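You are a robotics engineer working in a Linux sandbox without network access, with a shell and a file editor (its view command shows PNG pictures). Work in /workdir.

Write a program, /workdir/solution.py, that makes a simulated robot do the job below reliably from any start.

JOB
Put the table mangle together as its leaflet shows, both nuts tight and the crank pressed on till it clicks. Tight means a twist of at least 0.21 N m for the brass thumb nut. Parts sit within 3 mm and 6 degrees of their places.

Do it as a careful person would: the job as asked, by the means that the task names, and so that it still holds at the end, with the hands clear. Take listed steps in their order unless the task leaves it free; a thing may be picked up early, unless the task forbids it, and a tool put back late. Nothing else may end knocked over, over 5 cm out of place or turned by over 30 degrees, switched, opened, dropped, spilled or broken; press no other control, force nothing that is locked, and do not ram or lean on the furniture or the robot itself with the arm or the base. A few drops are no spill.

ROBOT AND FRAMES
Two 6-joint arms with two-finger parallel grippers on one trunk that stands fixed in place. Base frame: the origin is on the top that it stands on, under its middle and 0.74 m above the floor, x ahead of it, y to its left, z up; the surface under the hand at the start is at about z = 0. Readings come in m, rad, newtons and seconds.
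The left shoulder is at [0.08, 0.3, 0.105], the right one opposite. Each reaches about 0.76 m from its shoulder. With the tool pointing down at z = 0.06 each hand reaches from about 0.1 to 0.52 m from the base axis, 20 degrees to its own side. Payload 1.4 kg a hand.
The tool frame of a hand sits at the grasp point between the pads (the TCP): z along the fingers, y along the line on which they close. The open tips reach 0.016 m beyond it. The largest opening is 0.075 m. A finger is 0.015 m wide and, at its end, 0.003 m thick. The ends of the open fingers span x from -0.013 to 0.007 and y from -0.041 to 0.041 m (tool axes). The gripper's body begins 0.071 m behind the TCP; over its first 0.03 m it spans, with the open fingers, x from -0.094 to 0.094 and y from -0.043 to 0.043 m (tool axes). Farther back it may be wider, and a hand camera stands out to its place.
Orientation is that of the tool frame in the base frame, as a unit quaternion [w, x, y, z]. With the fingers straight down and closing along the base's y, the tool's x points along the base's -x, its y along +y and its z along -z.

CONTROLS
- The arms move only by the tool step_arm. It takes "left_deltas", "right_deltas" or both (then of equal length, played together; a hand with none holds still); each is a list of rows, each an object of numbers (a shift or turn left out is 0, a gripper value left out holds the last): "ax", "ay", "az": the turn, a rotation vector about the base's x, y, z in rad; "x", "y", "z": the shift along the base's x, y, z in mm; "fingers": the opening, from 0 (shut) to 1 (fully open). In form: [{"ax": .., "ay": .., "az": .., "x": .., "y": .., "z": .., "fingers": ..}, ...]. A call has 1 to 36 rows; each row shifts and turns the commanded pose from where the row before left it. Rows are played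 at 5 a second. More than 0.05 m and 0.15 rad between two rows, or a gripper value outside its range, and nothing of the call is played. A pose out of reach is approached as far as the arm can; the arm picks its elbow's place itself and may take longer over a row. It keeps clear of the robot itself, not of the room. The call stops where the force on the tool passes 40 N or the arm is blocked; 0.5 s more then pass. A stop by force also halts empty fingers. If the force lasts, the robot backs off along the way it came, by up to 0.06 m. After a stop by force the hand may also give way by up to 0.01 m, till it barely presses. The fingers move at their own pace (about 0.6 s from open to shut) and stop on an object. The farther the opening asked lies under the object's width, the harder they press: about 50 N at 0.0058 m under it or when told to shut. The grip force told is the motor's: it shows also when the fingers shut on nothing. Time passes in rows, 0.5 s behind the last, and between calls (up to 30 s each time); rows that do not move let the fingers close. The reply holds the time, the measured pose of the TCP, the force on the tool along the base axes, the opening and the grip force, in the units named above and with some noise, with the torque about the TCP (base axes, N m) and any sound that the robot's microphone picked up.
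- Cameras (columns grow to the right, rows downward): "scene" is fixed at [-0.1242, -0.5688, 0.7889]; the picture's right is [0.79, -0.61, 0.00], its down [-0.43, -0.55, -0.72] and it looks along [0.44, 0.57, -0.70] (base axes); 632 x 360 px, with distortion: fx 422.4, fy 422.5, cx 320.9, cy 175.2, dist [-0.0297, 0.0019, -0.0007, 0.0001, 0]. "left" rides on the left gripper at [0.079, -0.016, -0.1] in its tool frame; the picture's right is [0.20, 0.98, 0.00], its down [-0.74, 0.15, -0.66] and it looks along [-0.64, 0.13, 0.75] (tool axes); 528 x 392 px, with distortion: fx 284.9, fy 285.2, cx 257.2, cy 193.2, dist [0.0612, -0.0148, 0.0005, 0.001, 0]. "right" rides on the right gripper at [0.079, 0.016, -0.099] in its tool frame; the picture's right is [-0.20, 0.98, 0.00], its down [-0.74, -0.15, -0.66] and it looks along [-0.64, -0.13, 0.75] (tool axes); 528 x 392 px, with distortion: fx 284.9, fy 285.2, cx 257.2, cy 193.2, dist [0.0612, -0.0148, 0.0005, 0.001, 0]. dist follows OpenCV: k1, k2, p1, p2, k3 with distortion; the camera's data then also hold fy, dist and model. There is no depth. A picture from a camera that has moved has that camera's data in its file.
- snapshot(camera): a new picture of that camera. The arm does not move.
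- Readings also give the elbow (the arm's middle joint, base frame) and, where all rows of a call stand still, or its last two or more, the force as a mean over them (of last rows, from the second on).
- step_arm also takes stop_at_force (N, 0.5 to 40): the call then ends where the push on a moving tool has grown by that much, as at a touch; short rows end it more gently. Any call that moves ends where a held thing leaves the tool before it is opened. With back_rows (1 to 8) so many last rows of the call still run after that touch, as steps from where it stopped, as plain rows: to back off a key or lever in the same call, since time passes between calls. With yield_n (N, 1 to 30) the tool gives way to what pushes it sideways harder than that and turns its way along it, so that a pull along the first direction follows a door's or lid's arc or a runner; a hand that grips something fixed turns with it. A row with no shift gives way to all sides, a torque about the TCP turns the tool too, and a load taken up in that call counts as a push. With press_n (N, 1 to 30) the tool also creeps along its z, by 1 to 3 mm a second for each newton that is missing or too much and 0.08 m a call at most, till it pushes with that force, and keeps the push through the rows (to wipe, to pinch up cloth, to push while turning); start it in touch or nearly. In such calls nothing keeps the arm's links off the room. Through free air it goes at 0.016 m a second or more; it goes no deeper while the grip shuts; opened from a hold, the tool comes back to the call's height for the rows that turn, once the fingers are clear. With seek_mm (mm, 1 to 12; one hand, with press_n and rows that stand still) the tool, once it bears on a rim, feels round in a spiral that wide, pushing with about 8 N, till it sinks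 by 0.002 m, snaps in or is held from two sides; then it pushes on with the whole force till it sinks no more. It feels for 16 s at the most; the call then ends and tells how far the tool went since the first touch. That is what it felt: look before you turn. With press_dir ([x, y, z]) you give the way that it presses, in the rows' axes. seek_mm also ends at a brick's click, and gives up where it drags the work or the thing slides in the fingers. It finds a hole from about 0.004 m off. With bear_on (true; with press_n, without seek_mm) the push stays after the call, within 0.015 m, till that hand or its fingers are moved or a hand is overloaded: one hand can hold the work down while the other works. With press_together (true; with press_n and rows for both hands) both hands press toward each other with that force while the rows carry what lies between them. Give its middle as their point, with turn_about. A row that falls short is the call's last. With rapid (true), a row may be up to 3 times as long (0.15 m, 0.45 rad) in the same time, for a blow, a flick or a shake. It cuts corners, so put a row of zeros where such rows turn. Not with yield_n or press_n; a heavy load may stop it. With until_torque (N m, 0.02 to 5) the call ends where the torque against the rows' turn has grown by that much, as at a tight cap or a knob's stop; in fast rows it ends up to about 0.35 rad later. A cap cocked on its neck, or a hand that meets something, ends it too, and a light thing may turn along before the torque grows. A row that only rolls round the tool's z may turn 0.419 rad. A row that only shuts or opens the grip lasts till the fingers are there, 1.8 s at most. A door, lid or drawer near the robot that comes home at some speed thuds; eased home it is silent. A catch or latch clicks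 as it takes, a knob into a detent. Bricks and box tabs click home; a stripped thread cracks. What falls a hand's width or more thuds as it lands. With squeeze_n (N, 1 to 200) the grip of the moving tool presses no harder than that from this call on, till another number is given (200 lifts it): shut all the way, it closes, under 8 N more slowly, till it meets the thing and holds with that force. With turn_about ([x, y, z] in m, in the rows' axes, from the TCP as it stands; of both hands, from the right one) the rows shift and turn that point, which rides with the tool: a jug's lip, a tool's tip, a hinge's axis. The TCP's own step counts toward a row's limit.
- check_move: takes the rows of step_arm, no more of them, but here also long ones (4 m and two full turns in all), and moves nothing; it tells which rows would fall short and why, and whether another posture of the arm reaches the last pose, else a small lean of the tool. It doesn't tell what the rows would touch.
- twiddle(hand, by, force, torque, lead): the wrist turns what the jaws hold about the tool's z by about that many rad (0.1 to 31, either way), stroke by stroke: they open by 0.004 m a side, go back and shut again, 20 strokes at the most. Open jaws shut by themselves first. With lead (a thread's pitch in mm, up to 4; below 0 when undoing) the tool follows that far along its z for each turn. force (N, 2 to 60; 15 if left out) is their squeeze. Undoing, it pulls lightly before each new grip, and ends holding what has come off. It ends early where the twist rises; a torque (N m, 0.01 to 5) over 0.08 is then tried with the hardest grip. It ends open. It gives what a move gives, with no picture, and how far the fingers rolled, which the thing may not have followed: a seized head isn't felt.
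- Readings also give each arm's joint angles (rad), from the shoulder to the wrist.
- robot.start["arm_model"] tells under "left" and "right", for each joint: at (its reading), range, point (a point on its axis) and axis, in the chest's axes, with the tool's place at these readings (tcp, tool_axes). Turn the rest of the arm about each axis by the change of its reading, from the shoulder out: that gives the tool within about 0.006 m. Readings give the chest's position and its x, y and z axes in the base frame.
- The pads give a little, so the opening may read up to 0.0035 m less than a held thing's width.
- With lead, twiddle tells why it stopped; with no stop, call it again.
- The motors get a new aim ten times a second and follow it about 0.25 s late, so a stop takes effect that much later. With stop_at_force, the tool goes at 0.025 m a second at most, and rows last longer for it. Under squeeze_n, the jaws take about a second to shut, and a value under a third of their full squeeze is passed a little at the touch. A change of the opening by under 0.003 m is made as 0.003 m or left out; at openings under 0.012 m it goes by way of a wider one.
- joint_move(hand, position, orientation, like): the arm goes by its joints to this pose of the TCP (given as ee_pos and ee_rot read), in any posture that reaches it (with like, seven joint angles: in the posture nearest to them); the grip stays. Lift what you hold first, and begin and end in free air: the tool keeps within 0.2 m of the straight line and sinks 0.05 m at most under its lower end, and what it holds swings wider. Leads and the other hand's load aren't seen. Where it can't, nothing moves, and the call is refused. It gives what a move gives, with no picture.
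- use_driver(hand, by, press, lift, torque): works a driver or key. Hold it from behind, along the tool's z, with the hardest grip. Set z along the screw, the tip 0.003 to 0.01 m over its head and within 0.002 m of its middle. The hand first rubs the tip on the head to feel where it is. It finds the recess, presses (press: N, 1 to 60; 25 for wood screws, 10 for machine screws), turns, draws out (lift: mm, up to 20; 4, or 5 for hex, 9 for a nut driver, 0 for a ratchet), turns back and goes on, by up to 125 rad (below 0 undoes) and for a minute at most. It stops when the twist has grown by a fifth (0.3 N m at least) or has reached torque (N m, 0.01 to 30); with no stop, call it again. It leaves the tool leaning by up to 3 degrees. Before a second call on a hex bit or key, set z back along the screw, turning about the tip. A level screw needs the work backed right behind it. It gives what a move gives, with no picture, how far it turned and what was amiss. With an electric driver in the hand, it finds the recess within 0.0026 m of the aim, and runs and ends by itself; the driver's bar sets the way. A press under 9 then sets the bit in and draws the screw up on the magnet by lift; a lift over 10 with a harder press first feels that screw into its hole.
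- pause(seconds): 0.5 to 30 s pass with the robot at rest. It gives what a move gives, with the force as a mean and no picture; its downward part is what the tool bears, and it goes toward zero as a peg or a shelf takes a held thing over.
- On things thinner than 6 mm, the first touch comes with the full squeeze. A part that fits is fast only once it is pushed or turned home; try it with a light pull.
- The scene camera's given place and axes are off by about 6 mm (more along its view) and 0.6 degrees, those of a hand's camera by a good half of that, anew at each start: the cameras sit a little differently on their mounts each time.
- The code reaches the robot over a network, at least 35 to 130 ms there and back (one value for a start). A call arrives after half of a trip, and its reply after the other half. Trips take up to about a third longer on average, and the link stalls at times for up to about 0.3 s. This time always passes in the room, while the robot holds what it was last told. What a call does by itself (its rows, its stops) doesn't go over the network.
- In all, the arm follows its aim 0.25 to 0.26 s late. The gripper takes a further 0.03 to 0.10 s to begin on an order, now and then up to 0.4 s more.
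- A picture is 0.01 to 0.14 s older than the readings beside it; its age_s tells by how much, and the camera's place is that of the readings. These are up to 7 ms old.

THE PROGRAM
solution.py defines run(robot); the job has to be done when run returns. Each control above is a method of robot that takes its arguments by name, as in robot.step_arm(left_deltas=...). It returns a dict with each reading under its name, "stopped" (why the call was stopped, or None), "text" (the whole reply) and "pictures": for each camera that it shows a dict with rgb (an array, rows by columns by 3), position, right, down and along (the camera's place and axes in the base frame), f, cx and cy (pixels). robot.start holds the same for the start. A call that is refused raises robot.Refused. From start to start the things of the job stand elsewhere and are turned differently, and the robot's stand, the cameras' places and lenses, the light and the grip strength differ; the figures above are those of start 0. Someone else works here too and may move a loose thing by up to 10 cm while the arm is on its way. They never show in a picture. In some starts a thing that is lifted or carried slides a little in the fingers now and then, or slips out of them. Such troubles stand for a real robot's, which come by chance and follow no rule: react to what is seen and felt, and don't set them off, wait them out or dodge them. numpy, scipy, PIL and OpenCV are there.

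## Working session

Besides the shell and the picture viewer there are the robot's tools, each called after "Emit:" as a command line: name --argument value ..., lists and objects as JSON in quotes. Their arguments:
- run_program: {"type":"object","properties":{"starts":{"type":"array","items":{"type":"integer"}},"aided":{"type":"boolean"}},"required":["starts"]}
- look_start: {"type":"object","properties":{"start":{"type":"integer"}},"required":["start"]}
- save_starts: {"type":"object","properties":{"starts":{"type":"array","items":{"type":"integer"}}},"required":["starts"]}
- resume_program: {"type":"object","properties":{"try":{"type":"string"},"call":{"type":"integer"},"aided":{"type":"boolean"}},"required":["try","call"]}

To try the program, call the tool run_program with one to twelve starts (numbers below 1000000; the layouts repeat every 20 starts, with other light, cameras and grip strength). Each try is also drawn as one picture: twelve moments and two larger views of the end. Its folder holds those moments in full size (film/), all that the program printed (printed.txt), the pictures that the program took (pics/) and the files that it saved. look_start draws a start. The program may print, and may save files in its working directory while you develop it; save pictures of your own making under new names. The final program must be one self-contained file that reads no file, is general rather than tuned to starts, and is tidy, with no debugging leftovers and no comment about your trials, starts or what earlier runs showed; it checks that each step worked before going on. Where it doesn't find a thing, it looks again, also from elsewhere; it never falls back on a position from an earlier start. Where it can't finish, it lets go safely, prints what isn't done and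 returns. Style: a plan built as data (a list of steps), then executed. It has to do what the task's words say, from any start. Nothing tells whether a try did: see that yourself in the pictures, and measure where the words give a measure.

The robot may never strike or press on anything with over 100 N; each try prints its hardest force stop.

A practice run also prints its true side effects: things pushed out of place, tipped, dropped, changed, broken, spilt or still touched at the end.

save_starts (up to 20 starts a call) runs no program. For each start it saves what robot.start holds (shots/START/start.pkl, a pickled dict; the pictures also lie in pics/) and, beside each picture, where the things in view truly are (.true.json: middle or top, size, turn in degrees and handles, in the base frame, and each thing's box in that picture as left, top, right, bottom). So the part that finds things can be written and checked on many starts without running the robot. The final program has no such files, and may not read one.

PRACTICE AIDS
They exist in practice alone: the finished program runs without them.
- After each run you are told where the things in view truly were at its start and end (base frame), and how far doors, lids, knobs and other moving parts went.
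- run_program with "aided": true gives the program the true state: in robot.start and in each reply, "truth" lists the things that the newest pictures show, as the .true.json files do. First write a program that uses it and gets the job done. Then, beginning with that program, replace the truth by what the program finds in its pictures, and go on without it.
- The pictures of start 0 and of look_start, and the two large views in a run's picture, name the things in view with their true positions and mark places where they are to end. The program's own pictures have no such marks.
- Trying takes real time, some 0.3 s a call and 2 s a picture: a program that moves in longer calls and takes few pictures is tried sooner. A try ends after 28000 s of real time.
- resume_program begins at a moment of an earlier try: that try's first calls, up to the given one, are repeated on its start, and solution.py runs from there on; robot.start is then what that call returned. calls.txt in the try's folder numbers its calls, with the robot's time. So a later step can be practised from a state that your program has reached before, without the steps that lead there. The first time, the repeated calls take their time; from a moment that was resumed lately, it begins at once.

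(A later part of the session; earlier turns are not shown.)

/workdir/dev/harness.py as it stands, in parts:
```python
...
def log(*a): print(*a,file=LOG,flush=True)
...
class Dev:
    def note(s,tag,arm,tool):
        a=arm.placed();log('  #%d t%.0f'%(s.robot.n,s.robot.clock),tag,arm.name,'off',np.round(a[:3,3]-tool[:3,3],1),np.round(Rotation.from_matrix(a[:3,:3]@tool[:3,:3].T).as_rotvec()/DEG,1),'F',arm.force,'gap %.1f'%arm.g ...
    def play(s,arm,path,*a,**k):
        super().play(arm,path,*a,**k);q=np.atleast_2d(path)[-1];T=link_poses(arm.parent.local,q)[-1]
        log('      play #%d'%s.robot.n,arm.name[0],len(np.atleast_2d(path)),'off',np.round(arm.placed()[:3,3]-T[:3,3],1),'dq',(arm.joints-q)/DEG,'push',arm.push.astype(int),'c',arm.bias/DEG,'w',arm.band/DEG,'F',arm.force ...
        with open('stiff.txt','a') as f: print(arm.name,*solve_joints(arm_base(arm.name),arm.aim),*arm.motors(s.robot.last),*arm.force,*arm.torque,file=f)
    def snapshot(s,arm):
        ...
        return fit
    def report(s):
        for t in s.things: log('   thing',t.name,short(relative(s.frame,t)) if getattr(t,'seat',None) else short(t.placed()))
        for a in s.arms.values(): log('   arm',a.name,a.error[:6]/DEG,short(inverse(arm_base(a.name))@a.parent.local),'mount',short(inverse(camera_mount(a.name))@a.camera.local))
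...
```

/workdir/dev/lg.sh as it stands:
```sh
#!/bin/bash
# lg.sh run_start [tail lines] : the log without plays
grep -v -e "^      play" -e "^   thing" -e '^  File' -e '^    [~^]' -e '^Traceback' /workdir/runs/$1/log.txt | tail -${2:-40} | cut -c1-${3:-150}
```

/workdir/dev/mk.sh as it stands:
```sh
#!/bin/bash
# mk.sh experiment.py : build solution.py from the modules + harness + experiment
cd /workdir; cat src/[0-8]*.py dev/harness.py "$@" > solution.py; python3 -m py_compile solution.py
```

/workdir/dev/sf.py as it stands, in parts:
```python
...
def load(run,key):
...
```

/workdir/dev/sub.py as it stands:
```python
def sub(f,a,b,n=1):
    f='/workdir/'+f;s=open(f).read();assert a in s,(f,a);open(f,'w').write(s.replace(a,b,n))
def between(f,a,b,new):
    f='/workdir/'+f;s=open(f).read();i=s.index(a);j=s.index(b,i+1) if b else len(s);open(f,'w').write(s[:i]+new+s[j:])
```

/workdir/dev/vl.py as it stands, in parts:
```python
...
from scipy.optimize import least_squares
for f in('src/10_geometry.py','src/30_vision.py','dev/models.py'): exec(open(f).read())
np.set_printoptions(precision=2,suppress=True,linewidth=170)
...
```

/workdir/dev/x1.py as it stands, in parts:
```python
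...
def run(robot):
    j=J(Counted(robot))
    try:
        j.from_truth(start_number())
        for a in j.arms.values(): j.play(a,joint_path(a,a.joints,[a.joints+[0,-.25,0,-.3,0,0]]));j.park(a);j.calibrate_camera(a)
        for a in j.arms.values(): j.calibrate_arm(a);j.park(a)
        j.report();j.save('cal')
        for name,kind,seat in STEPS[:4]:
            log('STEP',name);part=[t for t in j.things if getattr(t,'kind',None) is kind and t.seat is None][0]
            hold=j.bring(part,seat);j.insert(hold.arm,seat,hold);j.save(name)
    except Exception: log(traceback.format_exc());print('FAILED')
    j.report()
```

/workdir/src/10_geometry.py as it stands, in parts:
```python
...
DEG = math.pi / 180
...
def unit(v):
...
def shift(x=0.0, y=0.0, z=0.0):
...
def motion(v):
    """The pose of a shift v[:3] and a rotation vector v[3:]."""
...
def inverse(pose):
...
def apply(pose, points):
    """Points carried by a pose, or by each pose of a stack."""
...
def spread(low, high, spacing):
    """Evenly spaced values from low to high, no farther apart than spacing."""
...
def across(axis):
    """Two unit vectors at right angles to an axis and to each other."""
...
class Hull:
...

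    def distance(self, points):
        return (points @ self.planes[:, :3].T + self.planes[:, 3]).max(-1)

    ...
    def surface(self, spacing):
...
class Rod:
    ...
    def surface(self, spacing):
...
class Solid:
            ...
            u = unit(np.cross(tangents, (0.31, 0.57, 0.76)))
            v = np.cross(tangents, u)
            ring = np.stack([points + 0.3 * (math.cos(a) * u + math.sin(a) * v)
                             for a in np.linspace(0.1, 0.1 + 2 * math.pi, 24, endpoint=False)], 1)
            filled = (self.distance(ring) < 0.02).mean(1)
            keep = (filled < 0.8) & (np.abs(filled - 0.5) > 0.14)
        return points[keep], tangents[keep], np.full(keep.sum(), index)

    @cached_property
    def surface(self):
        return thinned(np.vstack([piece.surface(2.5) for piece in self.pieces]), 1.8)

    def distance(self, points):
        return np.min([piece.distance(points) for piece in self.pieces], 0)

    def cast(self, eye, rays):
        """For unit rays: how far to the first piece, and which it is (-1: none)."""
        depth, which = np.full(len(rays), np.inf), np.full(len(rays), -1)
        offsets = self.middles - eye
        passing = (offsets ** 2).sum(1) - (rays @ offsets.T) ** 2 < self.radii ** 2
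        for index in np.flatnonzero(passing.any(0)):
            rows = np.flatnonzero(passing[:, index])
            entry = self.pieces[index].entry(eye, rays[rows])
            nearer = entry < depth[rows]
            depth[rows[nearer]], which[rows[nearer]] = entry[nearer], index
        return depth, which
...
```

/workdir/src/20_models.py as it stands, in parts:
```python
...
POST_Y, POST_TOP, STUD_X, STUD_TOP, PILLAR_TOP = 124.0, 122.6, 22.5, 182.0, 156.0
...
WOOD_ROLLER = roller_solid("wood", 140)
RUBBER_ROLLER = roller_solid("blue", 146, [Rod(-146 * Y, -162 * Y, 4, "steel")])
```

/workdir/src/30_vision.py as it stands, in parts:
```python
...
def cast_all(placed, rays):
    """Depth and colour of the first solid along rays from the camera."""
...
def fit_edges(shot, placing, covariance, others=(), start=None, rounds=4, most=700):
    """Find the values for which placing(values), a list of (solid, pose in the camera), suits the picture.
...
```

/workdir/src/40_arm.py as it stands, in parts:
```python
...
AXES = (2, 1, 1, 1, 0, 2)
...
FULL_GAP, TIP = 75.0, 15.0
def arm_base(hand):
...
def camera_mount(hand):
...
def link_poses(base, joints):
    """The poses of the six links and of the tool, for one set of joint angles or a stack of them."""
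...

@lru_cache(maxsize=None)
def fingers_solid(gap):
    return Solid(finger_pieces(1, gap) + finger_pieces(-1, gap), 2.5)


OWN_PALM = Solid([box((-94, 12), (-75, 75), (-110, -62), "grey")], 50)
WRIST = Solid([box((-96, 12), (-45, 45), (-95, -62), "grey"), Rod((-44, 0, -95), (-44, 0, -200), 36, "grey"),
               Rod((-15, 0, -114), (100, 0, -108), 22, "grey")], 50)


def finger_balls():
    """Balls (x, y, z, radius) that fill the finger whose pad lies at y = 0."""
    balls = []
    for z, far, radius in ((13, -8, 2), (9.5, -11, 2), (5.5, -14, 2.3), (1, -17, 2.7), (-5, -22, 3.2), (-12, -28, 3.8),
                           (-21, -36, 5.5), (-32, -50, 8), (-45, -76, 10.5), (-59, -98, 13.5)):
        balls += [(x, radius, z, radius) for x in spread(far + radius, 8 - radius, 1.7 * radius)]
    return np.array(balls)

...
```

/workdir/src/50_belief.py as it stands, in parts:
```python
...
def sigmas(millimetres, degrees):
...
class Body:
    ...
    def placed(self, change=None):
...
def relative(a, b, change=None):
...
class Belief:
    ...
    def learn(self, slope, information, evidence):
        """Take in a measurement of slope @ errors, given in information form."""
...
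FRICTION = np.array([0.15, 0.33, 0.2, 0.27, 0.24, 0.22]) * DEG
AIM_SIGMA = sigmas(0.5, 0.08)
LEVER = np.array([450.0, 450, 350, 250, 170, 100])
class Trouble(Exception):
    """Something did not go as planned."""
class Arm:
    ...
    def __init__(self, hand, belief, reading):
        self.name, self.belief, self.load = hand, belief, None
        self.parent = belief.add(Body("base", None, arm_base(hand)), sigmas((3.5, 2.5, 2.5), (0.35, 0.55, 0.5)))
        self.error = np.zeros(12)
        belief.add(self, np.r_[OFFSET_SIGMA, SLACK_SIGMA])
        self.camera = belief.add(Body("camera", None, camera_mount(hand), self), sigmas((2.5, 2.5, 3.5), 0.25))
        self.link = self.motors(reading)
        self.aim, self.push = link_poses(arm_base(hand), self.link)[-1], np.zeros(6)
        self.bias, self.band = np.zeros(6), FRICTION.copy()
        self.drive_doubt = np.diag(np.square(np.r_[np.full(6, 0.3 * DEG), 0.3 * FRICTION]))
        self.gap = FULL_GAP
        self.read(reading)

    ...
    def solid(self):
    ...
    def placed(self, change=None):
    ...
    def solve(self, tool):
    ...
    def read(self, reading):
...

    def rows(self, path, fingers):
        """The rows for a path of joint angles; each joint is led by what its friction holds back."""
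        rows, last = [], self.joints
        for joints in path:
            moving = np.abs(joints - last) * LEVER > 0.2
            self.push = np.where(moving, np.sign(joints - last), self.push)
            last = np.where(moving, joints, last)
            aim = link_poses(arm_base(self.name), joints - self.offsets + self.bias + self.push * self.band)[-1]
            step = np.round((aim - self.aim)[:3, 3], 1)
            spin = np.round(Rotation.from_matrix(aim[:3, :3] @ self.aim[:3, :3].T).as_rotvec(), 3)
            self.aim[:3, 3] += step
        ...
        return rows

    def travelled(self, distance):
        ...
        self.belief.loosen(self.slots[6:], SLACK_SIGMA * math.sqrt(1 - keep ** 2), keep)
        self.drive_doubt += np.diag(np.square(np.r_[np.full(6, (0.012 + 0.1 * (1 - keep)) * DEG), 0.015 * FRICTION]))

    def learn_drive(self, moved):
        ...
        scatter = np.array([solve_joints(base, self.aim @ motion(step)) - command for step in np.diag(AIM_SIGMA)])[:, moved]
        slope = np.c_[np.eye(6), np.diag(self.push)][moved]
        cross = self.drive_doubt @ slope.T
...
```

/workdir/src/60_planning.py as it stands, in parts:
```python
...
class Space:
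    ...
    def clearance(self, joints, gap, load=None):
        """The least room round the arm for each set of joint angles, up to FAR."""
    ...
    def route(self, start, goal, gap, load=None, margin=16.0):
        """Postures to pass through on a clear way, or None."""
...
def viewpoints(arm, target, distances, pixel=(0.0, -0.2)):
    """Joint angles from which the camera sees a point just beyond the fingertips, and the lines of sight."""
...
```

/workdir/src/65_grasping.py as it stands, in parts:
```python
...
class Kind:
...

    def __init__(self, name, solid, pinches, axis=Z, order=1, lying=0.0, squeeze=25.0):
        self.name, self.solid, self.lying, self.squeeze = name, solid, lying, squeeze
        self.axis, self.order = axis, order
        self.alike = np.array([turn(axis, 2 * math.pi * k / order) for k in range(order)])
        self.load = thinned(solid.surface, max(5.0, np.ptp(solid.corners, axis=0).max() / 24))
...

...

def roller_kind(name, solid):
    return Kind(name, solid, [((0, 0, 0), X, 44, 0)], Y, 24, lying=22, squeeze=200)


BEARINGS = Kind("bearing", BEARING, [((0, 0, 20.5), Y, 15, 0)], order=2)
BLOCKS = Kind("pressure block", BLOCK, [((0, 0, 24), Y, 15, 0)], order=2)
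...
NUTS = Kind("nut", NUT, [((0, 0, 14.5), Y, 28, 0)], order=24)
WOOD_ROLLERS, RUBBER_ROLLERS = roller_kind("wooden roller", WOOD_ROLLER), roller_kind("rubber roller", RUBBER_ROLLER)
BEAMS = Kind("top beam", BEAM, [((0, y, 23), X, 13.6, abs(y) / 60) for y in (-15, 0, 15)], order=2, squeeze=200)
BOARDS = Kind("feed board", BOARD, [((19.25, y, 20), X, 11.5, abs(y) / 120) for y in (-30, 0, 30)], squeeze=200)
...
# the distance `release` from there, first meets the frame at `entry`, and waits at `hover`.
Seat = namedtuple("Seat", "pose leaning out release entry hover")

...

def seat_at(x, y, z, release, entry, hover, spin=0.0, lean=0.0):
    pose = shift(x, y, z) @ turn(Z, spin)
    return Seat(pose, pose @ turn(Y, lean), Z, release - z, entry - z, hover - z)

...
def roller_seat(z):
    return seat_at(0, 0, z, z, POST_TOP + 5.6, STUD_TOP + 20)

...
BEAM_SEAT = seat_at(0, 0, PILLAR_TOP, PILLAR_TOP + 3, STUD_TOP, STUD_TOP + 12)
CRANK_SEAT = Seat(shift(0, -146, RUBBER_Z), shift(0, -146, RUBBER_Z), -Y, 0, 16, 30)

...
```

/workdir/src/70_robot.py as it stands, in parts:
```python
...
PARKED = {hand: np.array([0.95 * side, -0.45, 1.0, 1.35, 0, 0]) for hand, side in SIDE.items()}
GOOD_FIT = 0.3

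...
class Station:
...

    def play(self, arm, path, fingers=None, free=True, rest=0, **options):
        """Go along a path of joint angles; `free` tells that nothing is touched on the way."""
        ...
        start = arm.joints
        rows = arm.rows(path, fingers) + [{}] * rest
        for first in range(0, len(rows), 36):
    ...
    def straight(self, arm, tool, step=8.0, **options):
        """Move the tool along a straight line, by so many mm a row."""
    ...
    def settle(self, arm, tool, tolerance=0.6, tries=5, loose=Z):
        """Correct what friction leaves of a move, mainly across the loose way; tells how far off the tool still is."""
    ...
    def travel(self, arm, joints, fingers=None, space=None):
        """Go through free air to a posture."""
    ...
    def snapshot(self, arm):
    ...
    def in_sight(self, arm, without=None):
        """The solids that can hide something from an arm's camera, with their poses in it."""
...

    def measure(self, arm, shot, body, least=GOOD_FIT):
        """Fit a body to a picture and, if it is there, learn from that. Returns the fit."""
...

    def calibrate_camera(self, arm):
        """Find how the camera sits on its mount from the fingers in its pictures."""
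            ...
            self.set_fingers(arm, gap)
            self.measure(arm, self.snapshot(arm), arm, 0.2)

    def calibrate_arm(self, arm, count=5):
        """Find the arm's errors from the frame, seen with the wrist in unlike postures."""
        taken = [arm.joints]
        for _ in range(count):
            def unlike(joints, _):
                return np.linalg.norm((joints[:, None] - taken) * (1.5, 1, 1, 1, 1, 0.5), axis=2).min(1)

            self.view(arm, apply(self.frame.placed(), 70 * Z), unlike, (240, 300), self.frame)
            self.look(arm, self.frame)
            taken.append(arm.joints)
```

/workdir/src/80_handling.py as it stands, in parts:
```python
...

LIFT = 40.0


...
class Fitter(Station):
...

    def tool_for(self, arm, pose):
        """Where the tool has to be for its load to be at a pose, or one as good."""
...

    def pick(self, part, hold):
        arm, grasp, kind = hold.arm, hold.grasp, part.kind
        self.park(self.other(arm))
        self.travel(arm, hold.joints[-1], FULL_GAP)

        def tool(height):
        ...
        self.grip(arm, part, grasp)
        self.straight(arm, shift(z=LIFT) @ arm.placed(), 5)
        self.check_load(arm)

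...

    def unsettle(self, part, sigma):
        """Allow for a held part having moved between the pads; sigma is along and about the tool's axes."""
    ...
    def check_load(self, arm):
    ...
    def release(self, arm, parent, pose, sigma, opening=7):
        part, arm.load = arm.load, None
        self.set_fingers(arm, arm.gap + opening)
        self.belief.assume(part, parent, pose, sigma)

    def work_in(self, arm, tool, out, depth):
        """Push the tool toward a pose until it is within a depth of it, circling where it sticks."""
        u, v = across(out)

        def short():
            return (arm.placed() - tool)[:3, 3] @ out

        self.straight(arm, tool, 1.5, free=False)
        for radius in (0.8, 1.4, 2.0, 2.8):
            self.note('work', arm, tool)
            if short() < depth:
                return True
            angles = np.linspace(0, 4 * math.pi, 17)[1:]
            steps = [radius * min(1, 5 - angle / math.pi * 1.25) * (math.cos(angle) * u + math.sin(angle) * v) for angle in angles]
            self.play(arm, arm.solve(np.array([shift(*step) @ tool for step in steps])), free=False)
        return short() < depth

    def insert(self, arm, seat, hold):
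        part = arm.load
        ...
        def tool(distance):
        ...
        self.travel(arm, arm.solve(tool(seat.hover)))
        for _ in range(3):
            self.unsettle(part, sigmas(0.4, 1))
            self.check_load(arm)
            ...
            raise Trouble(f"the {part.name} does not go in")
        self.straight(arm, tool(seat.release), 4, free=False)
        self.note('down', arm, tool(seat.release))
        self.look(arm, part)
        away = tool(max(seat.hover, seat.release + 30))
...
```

```bash
cd /workdir
python3 - <<'E'
exec(open('/workdir/dev/sub.py').read())
f='src/50_belief.py'
sub(f,"AIM_SIGMA =","STIFFNESS = np.array([80.0, 80, 80, 10, 10, 10]) * 1000\nAIM_SIGMA =")
sub(f,"""        self.bias, self.band = np.zeros(6), FRICTION.copy()
        self.drive_doubt = np.diag(np.square(np.r_[np.full(6, 0.3 * DEG), 0.3 * FRICTION]))
""","""        self.bias, self.band, self.weight, self.weighs_at = np.zeros(6), FRICTION.copy(), 0.0, np.zeros(3)
        self.drive_doubt = np.diag(np.square(np.r_[np.full(6, 0.2 * DEG), 0.3 * FRICTION, 0]))
""")
between(f,"    def rows(self","            step = np.round",'''    def lead(self, joints, force, point):
        """How far the joints' aims must lead for the tool to exert a force at one of its points."""
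        poses = link_poses(self.parent.local, joints)
        levers = apply(poses[-1], point) - np.array([pose[:3, 3] for pose in poses[:6]])
        return (np.cross(levers, force) * [pose[:3, axis] for pose, axis in zip(poses, AXES)]).sum(1) / STIFFNESS

    def bear(self, weight, point):
        self.weight, self.weighs_at = weight, point
        self.drive_doubt[12] = self.drive_doubt[:, 12] = 0
        self.drive_doubt[12, 12] = (0.25 * weight) ** 2

    def rows(self, path, fingers, leads):
        """The rows for a path of joint angles; each joint is led by what friction and loads hold back."""
        rows, last = [], self.joints
        for joints, lead in zip(path, np.broadcast_to(leads, path.shape)):
            moving = np.abs(joints - last) * LEVER > 0.2
            self.push = np.where(moving, np.sign(joints - last), self.push)
            last = np.where(moving, joints, last)
            lead = lead + self.bias + self.push * self.band + self.lead(joints, self.weight * Z, self.weighs_at)
            aim = link_poses(arm_base(self.name), joints - self.offsets + lead)[-1]
''')
sub(f,"np.r_[np.full(6, (0.012 + 0.1 * (1 - keep)) * DEG), 0.015 * FRICTION]","np.r_[np.full(6, drift), 0.015 * FRICTION, 0]")
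sub(f,"        self.drive_doubt += ","        drift = (0.012 + 0.08 * (1 - keep)) * DEG\n        self.drive_doubt += ")
between(f,"        slope = np.c_[np.eye(6)",None,'''        slope = np.c_[np.eye(6), np.diag(self.push), self.lead(self.joints, Z, self.weighs_at)][moved]
        surprise = (command - self.motor_joints)[moved] - slope @ np.r_[self.bias, self.band, self.weight]
        cross = self.drive_doubt @ slope.T
        trust = np.linalg.inv(slope @ cross + scatter.T @ scatter + (0.06 * DEG) ** 2 * np.eye(len(slope)))
        if np.isfinite(trust).all():
            gain = cross @ trust / max(1.0, math.sqrt(surprise @ trust @ surprise) / 4)
            change = gain @ surprise
            self.bias, self.weight = self.bias + change[:6], self.weight + change[12]
            self.band = np.clip(self.band + change[6:12], 0.2 * FRICTION, 3 * FRICTION)
            self.drive_doubt -= gain @ cross.T
''')
f='src/70_robot.py'
sub(f,"free=True, rest=0,","free=True, rest=0, leads=0.0,");sub(f,"arm.rows(path, fingers)","arm.rows(path, fingers, leads)")
sub(f,"GOOD_FIT = 0.3","GOOD_FIT, FRAME_FIT = 0.33, 0.42")
between(f,"    def measure(","    def calibrate_camera",'''    def measure(self, arm, shot, body):
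        """Fit a body to a picture and, if it is there, learn from that. Returns the fit, or None."""
        pose, slope = relative(arm.camera, body), self.belief.slope(arm.camera, body)
        size = np.sort(np.ptp(body.solid.corners, axis=0))[1]
        line = pose[:3, :3].T @ pose[:3, 3]
        noise = np.diag(np.square([0.15] * 3 + [0.25 / size] * 3))
        noise[:3, :3] += np.outer(line, line) * (0.3 * np.linalg.norm(line) / (shot.focal[0] * size)) ** 2
        prior = slope @ self.belief.covariance @ slope.T + noise + np.diag(np.square([0.4] * 3 + [0.4 / size] * 3))
        least, most = (FRAME_FIT, 1200) if body is self.frame else (GOOD_FIT, 700)
        starts = np.random.default_rng(0).multivariate_normal(np.zeros(6), prior, 5)
        others, fits = self.in_sight(arm, body), []
        for start in (None, *starts):
            fits.append(fit_edges(shot, lambda v: [(body.solid, pose @ motion(v))], prior, others, start, most=most))
            if fits[-1].support > least + 0.1 or fits[0].count < 15:
                break
        fit = max(fits, key=lambda fit: fit.support * (fit.count >= 15) * min(1, fit.count / (0.7 * fits[0].count + 1)))
        self.noted(arm, shot, body, pose, fit)
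        if fit.support < least or fit.count < 15:
            return None
        soften = np.linalg.inv(np.eye(6) + 0.5 * fit.information @ noise)
        evidence = (fit.information + np.linalg.inv(prior)) @ fit.values
        self.belief.learn(slope, 0.5 * soften @ fit.information, 0.5 * soften @ evidence)
        return fit

    def look(self, arm, *bodies):
        """Take a picture and measure the frame and the bodies in it; tells whether all of these were there."""
        shot = self.snapshot(arm)
        if self.frame is not None and self.frame not in bodies:
            self.measure(arm, shot, self.frame)
        return all([self.measure(arm, shot, body) for body in bodies])

    def view(self, arm, points, body=None, liking=None, distances=(150, 200, 260, 330), space=None):
        """Take the camera to a clear view of some points; liking(joints, lines of sight) rates the choices."""
        joints, lines = viewpoints(arm, points.mean(0), distances)
        seen = apply(np.linalg.inv(link_poses(arm.parent.local, joints)[-1] @ arm.camera.local), points)
        shown = unhidden(arm.name, seen)
        worth = 3 * shown.mean(1) - seen[..., 2].mean(1) / 250 - 0.08 * np.abs(joints - arm.joints).sum(1)
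        worth += 0 if liking is None else liking(joints, lines)
        space, other = space or self.space(arm), self.other(arm)
        solids = [(thing.solid, thing.placed()) for thing in self.things if thing is not body]
        solids += [(other.solid, other.placed()), (WRIST, other.placed())]
        order, rated = np.argsort(-worth), []
        for batch in np.array_split(order, len(order) // 80 + 1):
            for k in batch[space.clearance(joints[batch], FULL_GAP) > 18][:8]:
                back = inverse(link_poses(arm.parent.local, joints[k])[-1] @ arm.camera.local)
                depth = cast_all([(solid, back @ pose) for solid, pose in solids], unit(seen[k]))[0]
                rated.append((worth[k] - 3 * (shown[k] & (depth < np.linalg.norm(seen[k], axis=1) - 8)).mean(), k))
            if len(rated) > 30:
                break
        for _, k in sorted(rated, reverse=True)[:8]:
            if space.route(arm.joints, joints[k], FULL_GAP) is not None:
                return self.travel(arm, joints[k], FULL_GAP, space)
        raise Trouble("no place to look from")

    def inspect(self, arm, body, liking=None):
        """Look at the whole of a body from a good place."""
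        self.view(arm, apply(body.placed(), body.solid.marks), body, liking)
        return self.look(arm, body)

''')
sub(f,"self.measure(arm, self.snapshot(arm), arm, 0.2)","self.measure(arm, self.snapshot(arm), arm)")
between(f,"    def calibrate_arm",None,'''    def calibrate_arm(self, arm, count=5):
        """Find the arm's errors from the frame, seen with the wrist in unlike postures."""
        taken, good = [arm.joints], 0

        def unlike(joints, _):
            return 0.8 * np.linalg.norm((joints[:, None] - taken) * (1.5, 1, 1, 1, 1, 0.5), axis=2).min(1).clip(0, 1.4)

        for _ in range(2 * count):
            good += self.inspect(arm, self.frame, unlike)
            taken.append(arm.joints)
            if good == count:
                return
        raise Trouble("the frame cannot be made out")
''')
sub('src/10_geometry.py','''    def distance(self, points):
        return np.min([piece''','''    @cached_property
    def marks(self):
        """A few points, far apart, that stand for the whole."""
        marks = [self.points[0]]
        for _ in range(23):
            marks.append(self.points[cdist(self.points, marks).min(1).argmax()])
        return np.array(marks)

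    def distance(self, points):
        return np.min([piece''')
open('/workdir/src/60_planning.py','a').write('''

@lru_cache(maxsize=None)
def open_sight(hand):
    """On a grid of directions from the camera: which of them pass the open fingers and the palm."""
    flat = np.stack(np.meshgrid(np.arange(-45, 46), np.arange(-33, 34), indexing="ij"), -1).reshape(-1, 2) / 50
    back = inverse(camera_mount(hand))
    depth = cast_all([(fingers_solid(FULL_GAP), back), (OWN_PALM, back)], unit(np.c_[flat, np.ones(len(flat))]))[0]
    passing = np.isinf(depth).reshape(91, 67).astype(np.uint8)
    return cv2.erode(passing, np.ones((7, 7)), borderType=cv2.BORDER_CONSTANT, borderValue=0).astype(bool)


def unhidden(hand, seen):
    """Which points, in the camera's frame, show well inside the picture and beside the fingers."""
    cells = np.clip(np.round(50 * seen[..., :2] / np.maximum(seen[..., 2:], 1)) + (45, 33), 0, (90, 66)).astype(int)
    return open_sight(hand)[cells[..., 0], cells[..., 1]] & (seen[..., 2] > 40)
''')
f='src/65_grasping.py'
sub(f,"lying=0.0, squeeze=25.0):","lying=0.0, squeeze=25.0, weight=0.2):")
sub(f,"        self.axis, self.order = axis, order\n","        self.axis, self.order, self.weight, self.middle = axis, order, weight, solid.surface.mean(0)\n")
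sub(f,"def roller_kind(name, solid):","def roller_kind(name, solid, weight):");sub(f,"lying=22, squeeze=200)","lying=22, squeeze=200, weight=weight)")
sub(f,'''WOOD_ROLLERS, RUBBER_ROLLERS = roller_kind("wooden roller", WOOD_ROLLER), roller_kind("rubber roller", RUBBER_ROLLER)''','''WOOD_ROLLERS = roller_kind("wooden roller", WOOD_ROLLER, 4.0)
RUBBER_ROLLERS = roller_kind("rubber roller", RUBBER_ROLLER, 5.5)''')
sub(f,"Y, 15, 0)], order=2)","Y, 15, 0)], order=2, weight=0.6)")
sub(f,"order=2, squeeze=200)","order=2, squeeze=200,\n             weight=4.0)")
f='src/80_handling.py'
between(f,"    def tool_for","    def pick","")
sub(f,'''        self.travel(arm, hold.joints[-1], FULL_GAP)
''','''        if np.ptp(part.solid.corners) > 100 and not self.inspect(arm, part):
            raise Trouble(f"the {part.name} is not where it was")
        self.travel(arm, hold.joints[-1], FULL_GAP)
''')
sub(f,'''        self.straight(arm, shift(z=LIFT) @ arm.placed(), 5)
''','''        self.shift_weight(arm, kind.weight)
        self.straight(arm, shift(z=LIFT) @ arm.placed(), 5)
''')
sub(f,"    def unsettle(",'''    def shift_weight(self, arm, weight):
        """Take a load's weight on or off, without moving the tool."""
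        point, change = apply(arm.load.local, arm.load.kind.middle), weight - arm.weight
        arm.bear(weight, point)
        if abs(change) > 1:
            leads = np.outer(np.linspace(-0.75, 0, 4), arm.lead(arm.joints, change * Z, point))
            self.play(arm, [arm.joints] * 4, free=False, leads=leads)

    def unsettle(''')
sub(f,"        part, arm.load = arm.load, None\n","        self.shift_weight(arm, 0)\n        part, arm.load = arm.load, None\n")
between(f,"    def work_in","    def insert",'''    def work_in(self, arm, tool, out, depth):
        """Push the tool toward a pose, circling once if it sticks; tells whether it got within a depth of it."""
        u, v = across(out)

        def near():
            self.note('work', arm, tool)
            return (arm.placed() - tool)[:3, 3] @ out < depth

        self.straight(arm, tool, 1.5, free=False)
        if near():
            return True
        angles = np.linspace(0, 4 * math.pi, 17)[1:]
        steps = [3.5 * math.sin(angle / 4) * (math.cos(angle) * u + math.sin(angle) * v) for angle in angles]
        self.play(arm, arm.solve(np.array([shift(*step) @ tool for step in steps])), free=False)
        return near()

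''')
between(f,"        for _ in range(3):\n            self.unsettle","        else:",'''        for aside in PECKS:
            self.unsettle(part, sigmas(0.4, 1))
            self.check_load(arm)
            for above in (12, 7)[any(aside):]:
                self.straight(arm, tool(seat.entry + above))
                self.look(arm, part)
            offset = shift(*seat.play * np.dot(aside, across(out)))
            self.straight(arm, offset @ tool(seat.entry + 3))
            self.settle(arm, offset @ tool(seat.entry + 3), 0.7, 3, out)
            self.note('above', arm, offset @ tool(seat.entry + 3))
            if self.work_in(arm, offset @ tool(seat.entry - 6), out, 3):
                break
            self.straight(arm, tool(seat.entry + 12))
''')
sub(f,"LIFT = 40.0","LIFT = 40.0\nPECKS = [(0, 0), (0, 0), (1, 0), (-1, 0), (0, 1), (0, -1), (1, 1), (-1, -1), (1, -1), (-1, 1)]")
f='src/65_grasping.py'
sub(f,'"pose leaning out release entry hover")','"pose leaning out release entry hover play")')
sub(f,"spin=0.0, lean=0.0):","spin=0.0, lean=0.0, play=1.1):");sub(f,"hover - z)","hover - z, play)");sub(f,"-Y, 0, 16, 30)","-Y, 0, 16, 30, 0.8)")
sub(f,"return seat_at(0, 0, z, z, POST_TOP + 5.6, STUD_TOP + 20)","return seat_at(0, 0, z, z, POST_TOP + 22, STUD_TOP + 25, play=2.0)")
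f='dev/harness.py'
between(f,"    def measure(","    def report",'''    def noted(s,arm,shot,body,before,fit):
        if fit.count:
            log('    #%d'%shot.n,arm.name[0],body.name,'sup %.2f n %d'%(fit.support,fit.count),'fit',short(motion(fit.values)),'d %.0f'%np.linalg.norm(before[:3,3]))
            os.makedirs('fits',exist_ok=True)
            sid=lambda so:([k for k,v in globals().items() if v is so]+[float(2*so.pieces[0].corners[0,1]+1.6) if isinstance(so.pieces[0],Hull) else 0])[0]
            pickle.dump(dict(solid=sid(body.solid),before=before,pose=before@motion(fit.values),others=[(sid(so),T) for so,T in s.in_sight(arm,body)],sup=fit.support,camera=arm.camera.placed(),hand=arm.name),open('fits/%d_%s.pkl'%(shot.n,body.name.split()[-1]),'wb'))
            if not os.path.exists('fits/%d.pic'%shot.n): pickle.dump(shot.pic,open('fits/%d.pic'%shot.n,'wb'))
''')
sub(f,"'F',arm.force)\n        with","'F',arm.force,'W %.2f'%arm.weight)\n        with")
sub(f,"'gap %.1f'%arm.gap","'gap %.1f W %.2f'%(arm.gap,arm.weight)")
E
sed -i 's/STEPS\[:4\]/STEPS[:8]/' dev/x1.py; dev/mk.sh dev/x1.py; cat dev/feas.py
```

```text
exec(open('dev/lib.py').read());exec(open('dev/truth.py').read())
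def fake(q):
    r={}
    for h in SIDE:
        T=link_poses(arm_base(h),np.array(q)*[SIDE[h],1,1,1,1,1])[-1];x,y,z,w=Rotation.from_matrix(T[:3,:3]).as_quat()
        r.update({h+'_ee_pos':T[:3,3]/1e3,h+'_ee_rot':[w,x,y,z],h+'_finger_gap':.075,h+'_ft_force':[0]*3,h+'_wrist_torque':[0]*3})
    return r
CR=[shift(0,-146,RUBBER_Z)@turn(Y,a*DEG) for a in(0,30,60,90)]
STEPS=[('bR',BEARINGS,bearing_seat(-1)),('bL',BEARINGS,bearing_seat(1)),('wood',WOOD_ROLLERS,roller_seat(WOOD_Z)),('rub',RUBBER_ROLLERS,roller_seat(RUBBER_Z)),('pR',BLOCKS,block_seat(-1)),('pL',BLOCKS,block_seat(1)),
 ('sR',SPRINGS,spring_seat(-1)),('sL',SPRINGS,spring_seat(1)),('beam',BEAMS,BEAM_SEAT),('nR',NUTS,nut_seat(-1)),('nL',NUTS,nut_seat(1)),('fF',BOARDS,board_seat(-1)),('fB',BOARDS,board_seat(1)),('crank',CRANKS,CRANK_SEAT)]
for s in map(int,sys.argv[1:]):
    F,parts=layout(s);B=Belief();r=fake([1.2,-.3,1.2,1.2,0,0]);arms={h:Arm(h,B,r) for h in SIDE};x0,y0=F[:2,3]
    zones=[Hull([(x0+x,y0+y,z) for x,z in((85,0),(175,300),(400,0),(400,300)) for y in(200,750)],'')]
    placed=[(FRAME,F)];out=[];t0=time.time()
    for name,kind,seat in STEPS:
        c=[p for p in parts if p[0] is kind]
        if not c: out.append(name+' ?');continue
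        p=c[0];parts=[q for q in parts if q is not p];G=F@seat.pose;o=F[:3,:3]@seat.out;st=seat.stations
        S={h:Space(arms[h],arms['left' if h=='right' else 'right'],placed+[(k.solid,T) for k,T in parts],zones) for h in SIDE}
        pl={h:holds(S[h],kind,G,[o*d for d in st],opening=6) for h in SIDE};pk={h:holds(S[h],kind,p[1],[0*Z,40*Z]) for h in SIDE}
        b=best_transfer(pk,pl);f=lambda d:'/'.join('%.1f'%max(v.worth for v in d[h].values()) if d[h] else '-' for h in SIDE).replace('0.','.')
        out.append(f"{name} "+(f"{b[0].arm.name[0].upper()}{pair_worth(b):.1f}".replace('0.','.') if b else f"[{f(pk)}>{f(pl)}]"));placed.append((kind.solid,G))
    print(s,int(x0),int(y0),' '.join(out),'%.0fs'%(time.time()-t0),flush=True)
```

```bash
cd /workdir; python3 - <<'E'
exec(open('/workdir/dev/sub.py').read())
f='src/80_handling.py'
sub(f,'''            if self.work_in(arm, offset @ tool(seat.entry - 6), out, 3):
                break
''','''            stages = spread(seat.entry - 6, min(seat.release, seat.entry - 6), 14)
            if all(self.work_in(arm, offset @ tool(distance), out, 3) for distance in stages):
                break
''')
sub(f,'''        self.straight(arm, tool(seat.release), 4, free=False)
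        self.note('down', arm, tool(seat.release))
''','')
sub(f,"self.straight(arm, tool, 1.5, free=False)","self.straight(arm, tool, 2, free=False)")
E
dev/mk.sh dev/x1.py
```

```text
(no output)
```

Emit:
run_program --starts '[0,2,5,9]'

```text
start 0: the program ran to its end; ended at 407 s after 256 calls; force stops 0; side effects: none; picture: runs/013_start0/film.png
truly, at the start (base frame, m): mangle frame middle [0.441, 0.012, 0.091], turned -87.0 degrees; bronze bearing middle [0.236, -0.321, 0.016], turned -101.0 degrees; pressure block middle [0.295, -0.297, 0.023], turned -82.0 degrees; coil spring middle [0.349, -0.29, 0.017], turned -82.0 degrees; bronze bearing middle [0.223, -0.271, 0.016], turned 109.0 degrees; pressure block middle [0.305, -0.368, 0.023], turned -82.0 degrees; coil spring middle [0.358, -0.361, 0.017], turned -82.0 degrees; wooden roller middle [0.212, -0.027, 0.032], turned 7.0 degrees; rubber roller middle [0.289, -0.029, 0.032], turned 7.0 degrees; feed board middle [0.326, 0.315, 0.015], turned -2.0 degrees; feed board middle [0.323, 0.235, 0.015], turned -2.0 degrees; top beam middle [0.33, 0.407, 0.02], turned -2.0 degrees; brass thumb nut middle [0.4, -0.283, 0.012], turned -82.0 degrees; brass thumb nut middle [0.41, -0.354, 0.012], turned -82.0 degrees; mangle crank middle [0.473, -0.309, 0.015], turned 7.0 degrees; small parts tray middle [0.364, -0.324, 0.006], turned -82.0 degrees
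truly, at the end (base frame, m): mangle frame middle [0.441, 0.012, 0.091], turned -87.0 degrees; coil spring middle [0.349, -0.29, 0.017], turned -82.0 degrees; pressure block middle [0.252, -0.026, 0.025], turned 30.0 degrees; coil spring middle [0.358, -0.361, 0.017], turned -82.0 degrees; wooden roller middle [0.44, 0.012, 0.058], turned 3.0 degrees; rubber roller middle [0.442, 0.0, 0.102], turned 3.0 degrees; feed board middle [0.323, 0.235, 0.015], turned -2.0 degrees; top beam middle [0.33, 0.407, 0.02], turned -2.0 degrees; brass thumb nut middle [0.4, -0.283, 0.012], turned -82.0 degrees; brass thumb nut middle [0.41, -0.354, 0.012], turned -82.0 degrees; mangle crank middle [0.473, -0.309, 0.015], turned 7.0 degrees; roller rest middle [0.251, -0.023, 0.018], turned -83.0 degrees; small parts tray middle [0.364, -0.324, 0.006], turned -82.0 degrees; long parts tray middle [0.327, 0.325, 0.006], turned -92.0 degrees
FAILED

start 2: the program ran to its end; ended at 237 s after 161 calls; force stops 0; side effects: mangle bearing0 is still touched; picture: runs/013_start2/film.png
truly, at the start (base frame, m): mangle frame middle [0.434, 0.007, 0.091], turned -91.0 degrees; bronze bearing middle [0.238, -0.443, 0.012], turned 8.0 degrees; pressure block middle [0.319, -0.255, 0.023], turned -94.0 degrees; coil spring middle [0.373, -0.259, 0.017], turned -94.0 degrees; bronze bearing middle [0.256, -0.323, 0.016], turned -94.0 degrees; pressure block middle [0.314, -0.327, 0.023], turned -94.0 degrees; coil spring middle [0.368, -0.33, 0.017], turned -94.0 degrees; wooden roller middle [0.214, -0.017, 0.032], turned 6.0 degrees; rubber roller middle [0.291, -0.02, 0.032], turned 6.0 degrees; feed board middle [0.317, 0.31, 0.015], turned 5.0 degrees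; feed board middle [0.325, 0.23, 0.015], turned 5.0 degrees; top beam middle [0.309, 0.401, 0.02], turned 5.0 degrees; brass thumb nut middle [0.425, -0.262, 0.012], turned -94.0 degrees; brass thumb nut middle [0.42, -0.334, 0.012], turned -94.0 degrees; mangle crank middle [0.49, -0.302, 0.015], turned -5.0 degrees; small parts tray middle [0.381, -0.295, 0.006], turned -94.0 degrees
truly, at the end (base frame, m): mangle frame middle [0.434, 0.007, 0.091], turned -91.0 degrees; bronze bearing middle [0.429, -0.117, 0.146], turned 93.0 degrees; pressure block middle [0.319, -0.255, 0.023], turned -94.0 degrees; coil spring middle [0.373, -0.259, 0.017], turned -94.0 degrees; bronze bearing middle [0.256, -0.323, 0.016], turned -94.0 degrees; pressure block middle [0.314, -0.327, 0.023], turned -94.0 degrees; coil spring middle [0.368, -0.33, 0.017], turned -94.0 degrees; wooden roller middle [0.214, -0.017, 0.032], turned 6.0 degrees; rubber roller middle [0.291, -0.02, 0.032], turned 6.0 degrees; feed board middle [0.317, 0.31, 0.015], turned 5.0 degrees; feed board middle [0.325, 0.23, 0.015], turned 5.0 degrees; top beam middle [0.309, 0.401, 0.02], turned 5.0 degrees; brass thumb nut middle [0.425, -0.262, 0.012], turned -94.0 degrees; brass thumb nut middle [0.42, -0.334, 0.012], turned -94.0 degrees; mangle crank middle [0.49, -0.302, 0.015], turned -5.0 degrees; small parts tray middle [0.381, -0.295, 0.006], turned -94.0 degrees
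FAILED

start 5: the program ran to its end; ended at 113 s after 65 calls; force stops 0; side effects: none; picture: runs/013_start5/film.png
truly, at the start (base frame, m): mangle frame middle [0.446, 0.106, 0.091], turned -89.0 degrees; bronze bearing middle [0.265, -0.242, 0.016], turned 8.0 degrees; pressure block middle [0.325, -0.209, 0.023], turned -91.0 degrees; coil spring middle [0.379, -0.209, 0.017], turned -91.0 degrees; bronze bearing middle [0.161, -0.303, 0.012], turned 120.0 degrees; pressure block middle [0.324, -0.281, 0.023], turned -91.0 degrees; coil spring middle [0.378, -0.281, 0.017], turned -91.0 degrees; wooden roller middle [0.232, 0.049, 0.032], turned 0.0 degrees; rubber roller middle [0.308, 0.038, 0.032], turned 0.0 degrees; feed board middle [0.319, 0.417, 0.015], turned -3.0 degrees; feed board middle [0.315, 0.337, 0.015], turned -3.0 degrees; top beam middle [0.323, 0.509, 0.02], turned -3.0 degrees; brass thumb nut middle [0.431, -0.21, 0.012], turned -91.0 degrees; brass thumb nut middle [0.43, -0.282, 0.012], turned -91.0 degrees; mangle crank middle [0.499, -0.246, 0.015], turned -2.0 degrees; small parts tray middle [0.389, -0.245, 0.006], turned -91.0 degrees
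truly, at the end (base frame, m): mangle frame middle [0.446, 0.106, 0.091], turned -89.0 degrees; pressure block middle [0.325, -0.209, 0.023], turned -91.0 degrees; coil spring middle [0.379, -0.209, 0.017], turned -91.0 degrees; bronze bearing middle [0.161, -0.303, 0.012], turned 120.0 degrees; pressure block middle [0.324, -0.281, 0.023], turned -91.0 degrees; coil spring middle [0.378, -0.281, 0.017], turned -91.0 degrees; wooden roller middle [0.232, 0.049, 0.032], turned 0.0 degrees; rubber roller middle [0.308, 0.038, 0.032], turned 0.0 degrees; feed board middle [0.319, 0.417, 0.015], turned -3.0 degrees; feed board middle [0.315, 0.337, 0.015], turned -3.0 degrees; top beam middle [0.323, 0.509, 0.02], turned -3.0 degrees; brass thumb nut middle [0.431, -0.21, 0.012], turned -91.0 degrees; brass thumb nut middle [0.43, -0.282, 0.012], turned -91.0 degrees; roller rest middle [0.271, 0.049, 0.018], turned -90.0 degrees; small parts tray middle [0.389, -0.245, 0.006], turned -91.0 degrees
FAILED

start 9: the program ran to its end; ended at 213 s after 151 calls; force stops 0; side effects: mangle bearing0 is still touched; picture: runs/013_start9/film.png
truly, at the start (base frame, m): mangle frame middle [0.452, 0.024, 0.091], turned -87.0 degrees; bronze bearing middle [0.225, -0.352, 0.016], turned 129.0 degrees; pressure block middle [0.286, -0.313, 0.023], turned -86.0 degrees; coil spring middle [0.34, -0.309, 0.017], turned -86.0 degrees; bronze bearing middle [0.127, -0.43, 0.012], turned -131.0 degrees; pressure block middle [0.291, -0.385, 0.023], turned -86.0 degrees; coil spring middle [0.344, -0.381, 0.017], turned -86.0 degrees; wooden roller middle [0.211, 0.005, 0.032], turned 13.0 degrees; rubber roller middle [0.288, 0.011, 0.032], turned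 13.0 degrees; feed board middle [0.301, 0.352, 0.015], turned 5.0 degrees; feed board middle [0.309, 0.272, 0.015], turned 5.0 degrees; top beam middle [0.293, 0.444, 0.02], turned 5.0 degrees; brass thumb nut middle [0.392, -0.306, 0.012], turned -86.0 degrees; brass thumb nut middle [0.396, -0.378, 0.012], turned -86.0 degrees; mangle crank middle [0.462, -0.337, 0.015], turned 3.0 degrees; small parts tray middle [0.352, -0.345, 0.006], turned -86.0 degrees
truly, at the end (base frame, m): mangle frame middle [0.452, 0.024, 0.091], turned -87.0 degrees; bronze bearing middle [0.456, -0.099, 0.145], turned 97.0 degrees; pressure block middle [0.286, -0.313, 0.023], turned -86.0 degrees; coil spring middle [0.34, -0.309, 0.017], turned -86.0 degrees; bronze bearing middle [0.127, -0.43, 0.012], turned -131.0 degrees; pressure block middle [0.291, -0.385, 0.023], turned -86.0 degrees; coil spring middle [0.344, -0.381, 0.017], turned -86.0 degrees; wooden roller middle [0.211, 0.005, 0.032], turned 13.0 degrees; rubber roller middle [0.288, 0.011, 0.032], turned 13.0 degrees; feed board middle [0.301, 0.352, 0.015], turned 5.0 degrees; feed board middle [0.309, 0.272, 0.015], turned 5.0 degrees; top beam middle [0.293, 0.444, 0.02], turned 5.0 degrees; brass thumb nut middle [0.392, -0.306, 0.012], turned -86.0 degrees; brass thumb nut middle [0.396, -0.378, 0.012], turned -86.0 degrees; mangle crank middle [0.462, -0.337, 0.015], turned 3.0 degrees; roller rest middle [0.249, 0.013, 0.018], turned -77.0 degrees
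FAILED
```

```bash
cd /workdir; dev/lg.sh 013_start2 200 | grep -v -e " sup 0.[4-9]" | cut -c1-120 | tail -42 | head -24; dev/lg.sh 013_start2 30 120| head -12; echo; dev/lg.sh 013_start5 14; echo;  dev/lg.sh 013_start0 14
```

```text
  #73 t128 work right off [ 2.2 -0.1  4.4] [-0.  -0.6 -0.3] F [3.6 1.5 2.2] gap 14.6 W 0.64
  #80 t132 above right off [ 0.2 -0.2 -0.4] [-0.2 -0.2  0.1] F [2.7 1.4 0.1] gap 14.6 W 0.64
  #81 t134 work right off [ 0.7 -0.2  4.4] [ 0.1 -0.7 -0.3] F [2.6 1.3 1.9] gap 14.6 W 0.64
  #82 t138 work right off [ 1.3 -0.3  3.3] [-0.  -0.8 -0.1] F [4.4 2.2 2. ] gap 14.6 W 0.64
  #90 t143 above right off [ 0.3  0.8 -0.1] [ 0.  -0.   0.1] F [2.  1.6 0.7] gap 14.6 W 0.63
  #91 t145 work right off [1.4 0.9 3.7] [ 0.2 -0.5  0.1] F [1.1 2.2 2.1] gap 14.6 W 0.63
  #92 t149 work right off [2.  0.8 2.7] [ 0.2 -0.7 -0.1] F [2.6 1.4 2.3] gap 14.6 W 0.63
  #93 t150 work right off [2.  0.8 4.3] [ 0.3 -0.8 -0.1] F [1.5 0.4 2.9] gap 14.6 W 0.63
  #94 t154 work right off [1.8 0.8 4.4] [ 0.5 -1.2 -0.2] F [2.3 1.3 1.9] gap 14.6 W 0.63
  #102 t159 above right off [ 1.1 -0.3 -0.7] [-0.  -0.1 -0.2] F [-2.6 -2.3 -2.2] gap 14.6 W 0.63
  #103 t160 work right off [2.2 1.  3.7] [ 0.4 -0.8  0.2] F [1.2 0.3 0.5] gap 14.6 W 0.63
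  #104 t164 work right off [2.7 0.4 2.7] [ 0.3 -1.  -0.1] F [2.1 1.5 1.3] gap 14.6 W 0.63
  #105 t165 work right off [2.5 0.6 4.2] [ 0.5 -1.1 -0.1] F [2.5 1.  3.9] gap 14.6 W 0.63
  #106 t169 work right off [2.7 0.3 4.5] [ 0.1 -1.  -0.3] F [3.3 0.9 1.6] gap 14.6 W 0.63
  #112 t173 above right off [-0.4  0.2  0.7] [-0.   0.1  0.1] F [1.8 1.3 1.1] gap 14.6 W 0.63
  #113 t175 work right off [ 0.7 -0.   3. ] [-0.1 -0.1  0.1] F [3.  1.3 1.4] gap 14.6 W 0.63
  #114 t178 work right off [ 0.6 -0.1  2.8] [ 0.  -0.6  0. ] F [ 0.7  0.2 -0.1] gap 14.6 W 0.63
  #115 t180 work right off [ 0.8 -0.2  4.4] [ 0.  -0.6 -0. ] F [0.  0.4 3.4] gap 14.6 W 0.63
  #116 t184 work right off [ 1.  -0.7  4.8] [-0.  -0.8 -0.5] F [4.5 1.4 2.8] gap 14.6 W 0.63
  #124 t189 above right off [ 1.  -0.1 -0.2] [-0.  -0.1 -0.1] F [ 2.7  0.2 -0.5] gap 14.6 W 0.63
  #125 t190 work right off [1.4 0.5 4.7] [ 0.4 -0.8 -0.2] F [3.  1.1 2.8] gap 14.6 W 0.63
  #126 t194 work right off [ 2.1 -0.   2.9] [ 0.1 -0.9 -0.1] F [-3.8 -1.2 -3.2] gap 14.6 W 0.63
  #127 t196 work right off [1.9 0.1 4.2] [ 0.2 -0.9 -0.1] F [-0.4 -1.1  2.3] gap 14.6 W 0.63
  #128 t199 work right off [ 2.4 -0.3  4.6] [ 0.4 -1.2 -0.3] F [3.9 1.8 1.5] gap 14.6 W 0.63
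    #130 r frame sup 0.57 n 337 fit [-0.4 -0.3 -0.2] [-0.1 -0.   0.1] d 277
    #130 r bearing sup 0.78 n 73 fit [0.2 0.1 0.1] [ 0.3 -0.2  0.4] d 146
    #132 r frame sup 0.58 n 344 fit [ 0.  -0.  -0.2] [-0. -0.  0.] d 273
    #132 r bearing sup 0.76 n 60 fit [0.3 0.  0.1] [ 0.2 -0.4  0.2] d 146
  #136 t205 above right off [-0.5 -0.3 -2.1] [-0.   0.4 -0.1] F [3.1 1.5 0.9] gap 14.6 W 0.63
  #137 t206 work right off [ 0.4 -0.2  3.4] [ 0.1 -0.4 -0.3] F [2.  0.  0.2] gap 14.6 W 0.63
  #138 t210 work right off [0.8 0.3 3. ] [ 0.2 -0.5 -0.2] F [3.  1.9 1.2] gap 14.6 W 0.63
    #140 r frame sup 0.59 n 333 fit [-0.6  0.5 -0.2] [-0.  -0.   0.1] d 277
    #140 r bearing sup 0.73 n 74 fit [ 0.  -0.4  0.1] [-0.7  0.2  0.5] d 146
    #142 r frame sup 0.60 n 341 fit [ 0.4 -0.7 -0.1] [-0.1 -0.  -0.1] d 273
    #142 r bearing sup 0.68 n 50 fit [ 0.2 -0.  -0. ] [ 0.1 -0.3  0.2] d 146
  #146 t215 above right off [-0.5 -0.  -0.9] [-0.   0.3 -0.1] F [-0.9 -0.9 -1. ] gap 14.6 W 0.62

  #60 t108 work left off [0.6 0.7 1.5] [ 0.3 -0.   0.1] F [ 2.7 -2.2  1.7] gap 14.8 W 0.73
  #61 t109 work left off [0.7 0.9 0.4] [ 0.4 -0.1  0.2] F [ 2.4 -0.9  0.4] gap 14.8 W 0.73
    #62 l frame sup 0.45 n 382 fit [-0.7 -0.6 -0. ] [-0.1 -0.   0.1] d 256
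    #62 l bearing sup 0.56 n 26 fit [-0.  -0.2 -0. ] [ 0.4 -0.3 -0.2] d 141
    #65 l frame sup 0.49 n 344 fit [-0.  -0.8 -0.5] [-0.  -0.   0.1] d 292
CHECKPOINT bR call 65 t 113
STEP bL
    hold=j.bring(part,seat);j.insert(hold.arm,seat,hold);j.save(name)
    legs = self.plan_moves(part, seat)
    raise Trouble(f"no way to bring the {part.name} to its place")
<run_path>.Trouble: no way to bring the bearing to its place

   arm left [0.29 0.26 0.48 3.96 0.93 0.64] [13.7  3.9 -1.4] [-0.  -0.4  0.1] mount [-1.7 -0.3 -0.3] [-0.1 -0.  -0.1]
   arm right [ 0.35  0.53  0.27 -3.74 -0.67  3.98] [-11.7  -7.4   4. ] [-0.3 -0.7  0.1] mount [ 1.9 -0.2  2.9] [-0.   0.2 -0.1]

    #244 r pressure block sup 0.49 n 133 fit [0.1 0.6 0. ] [-0.1  0.8 -0.5] d 149
    #246 r frame sup 0.52 n 107 fit [-2.1 -0.1 -1.3] [0.1 0.3 0. ] d 265
    #246 r pressure block sup 0.35 n 131 fit [-0.3 -0.  -0.3] [-0.7 -0.3  0.2] d 149
    #253 r frame sup 0.47 n 98 fit [-1.5  0.  -0.9] [0.1 0.2 0. ] d 262
    #253 r pressure block sup 0.46 n 179 fit [ 2.1  0.3 -1.4] [ 0.   0.1 -0.3] d 179
    #256 l frame sup 0.44 n 100 fit [-1.1 -0.2 -0.9] [-0.1  0.1 -0. ] d 303
    #256 l pressure block sup 0.28 n 182 fit [ 0.4 -0.6 -0.2] [ 0.3 -0.1  0.5] d 179
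    hold=j.bring(part,seat);j.insert(hold.arm,seat,hold);j.save(name)
    self.pick(part, pick)
    raise Trouble(f"the {part.name} is not where it was")
<run_path>.Trouble: the pressure block is not where it was

   arm left [ 0.36  0.23 -0.17  1.23  0.45 -5.3 ] [2.  3.3 0.9] [0.2 0.  0.1] mount [-3.8  2.9 -0.4] [ 0.1 -0.2 -0. ]
   arm right [-0.05  1.   -0.12  1.04 -0.29  0.98] [ 4.1 -0.5  0.8] [-0.2 -1.  -0. ] mount [ 2.3 -0.4  4.5] [-0.5 -0.1  0. ]
```

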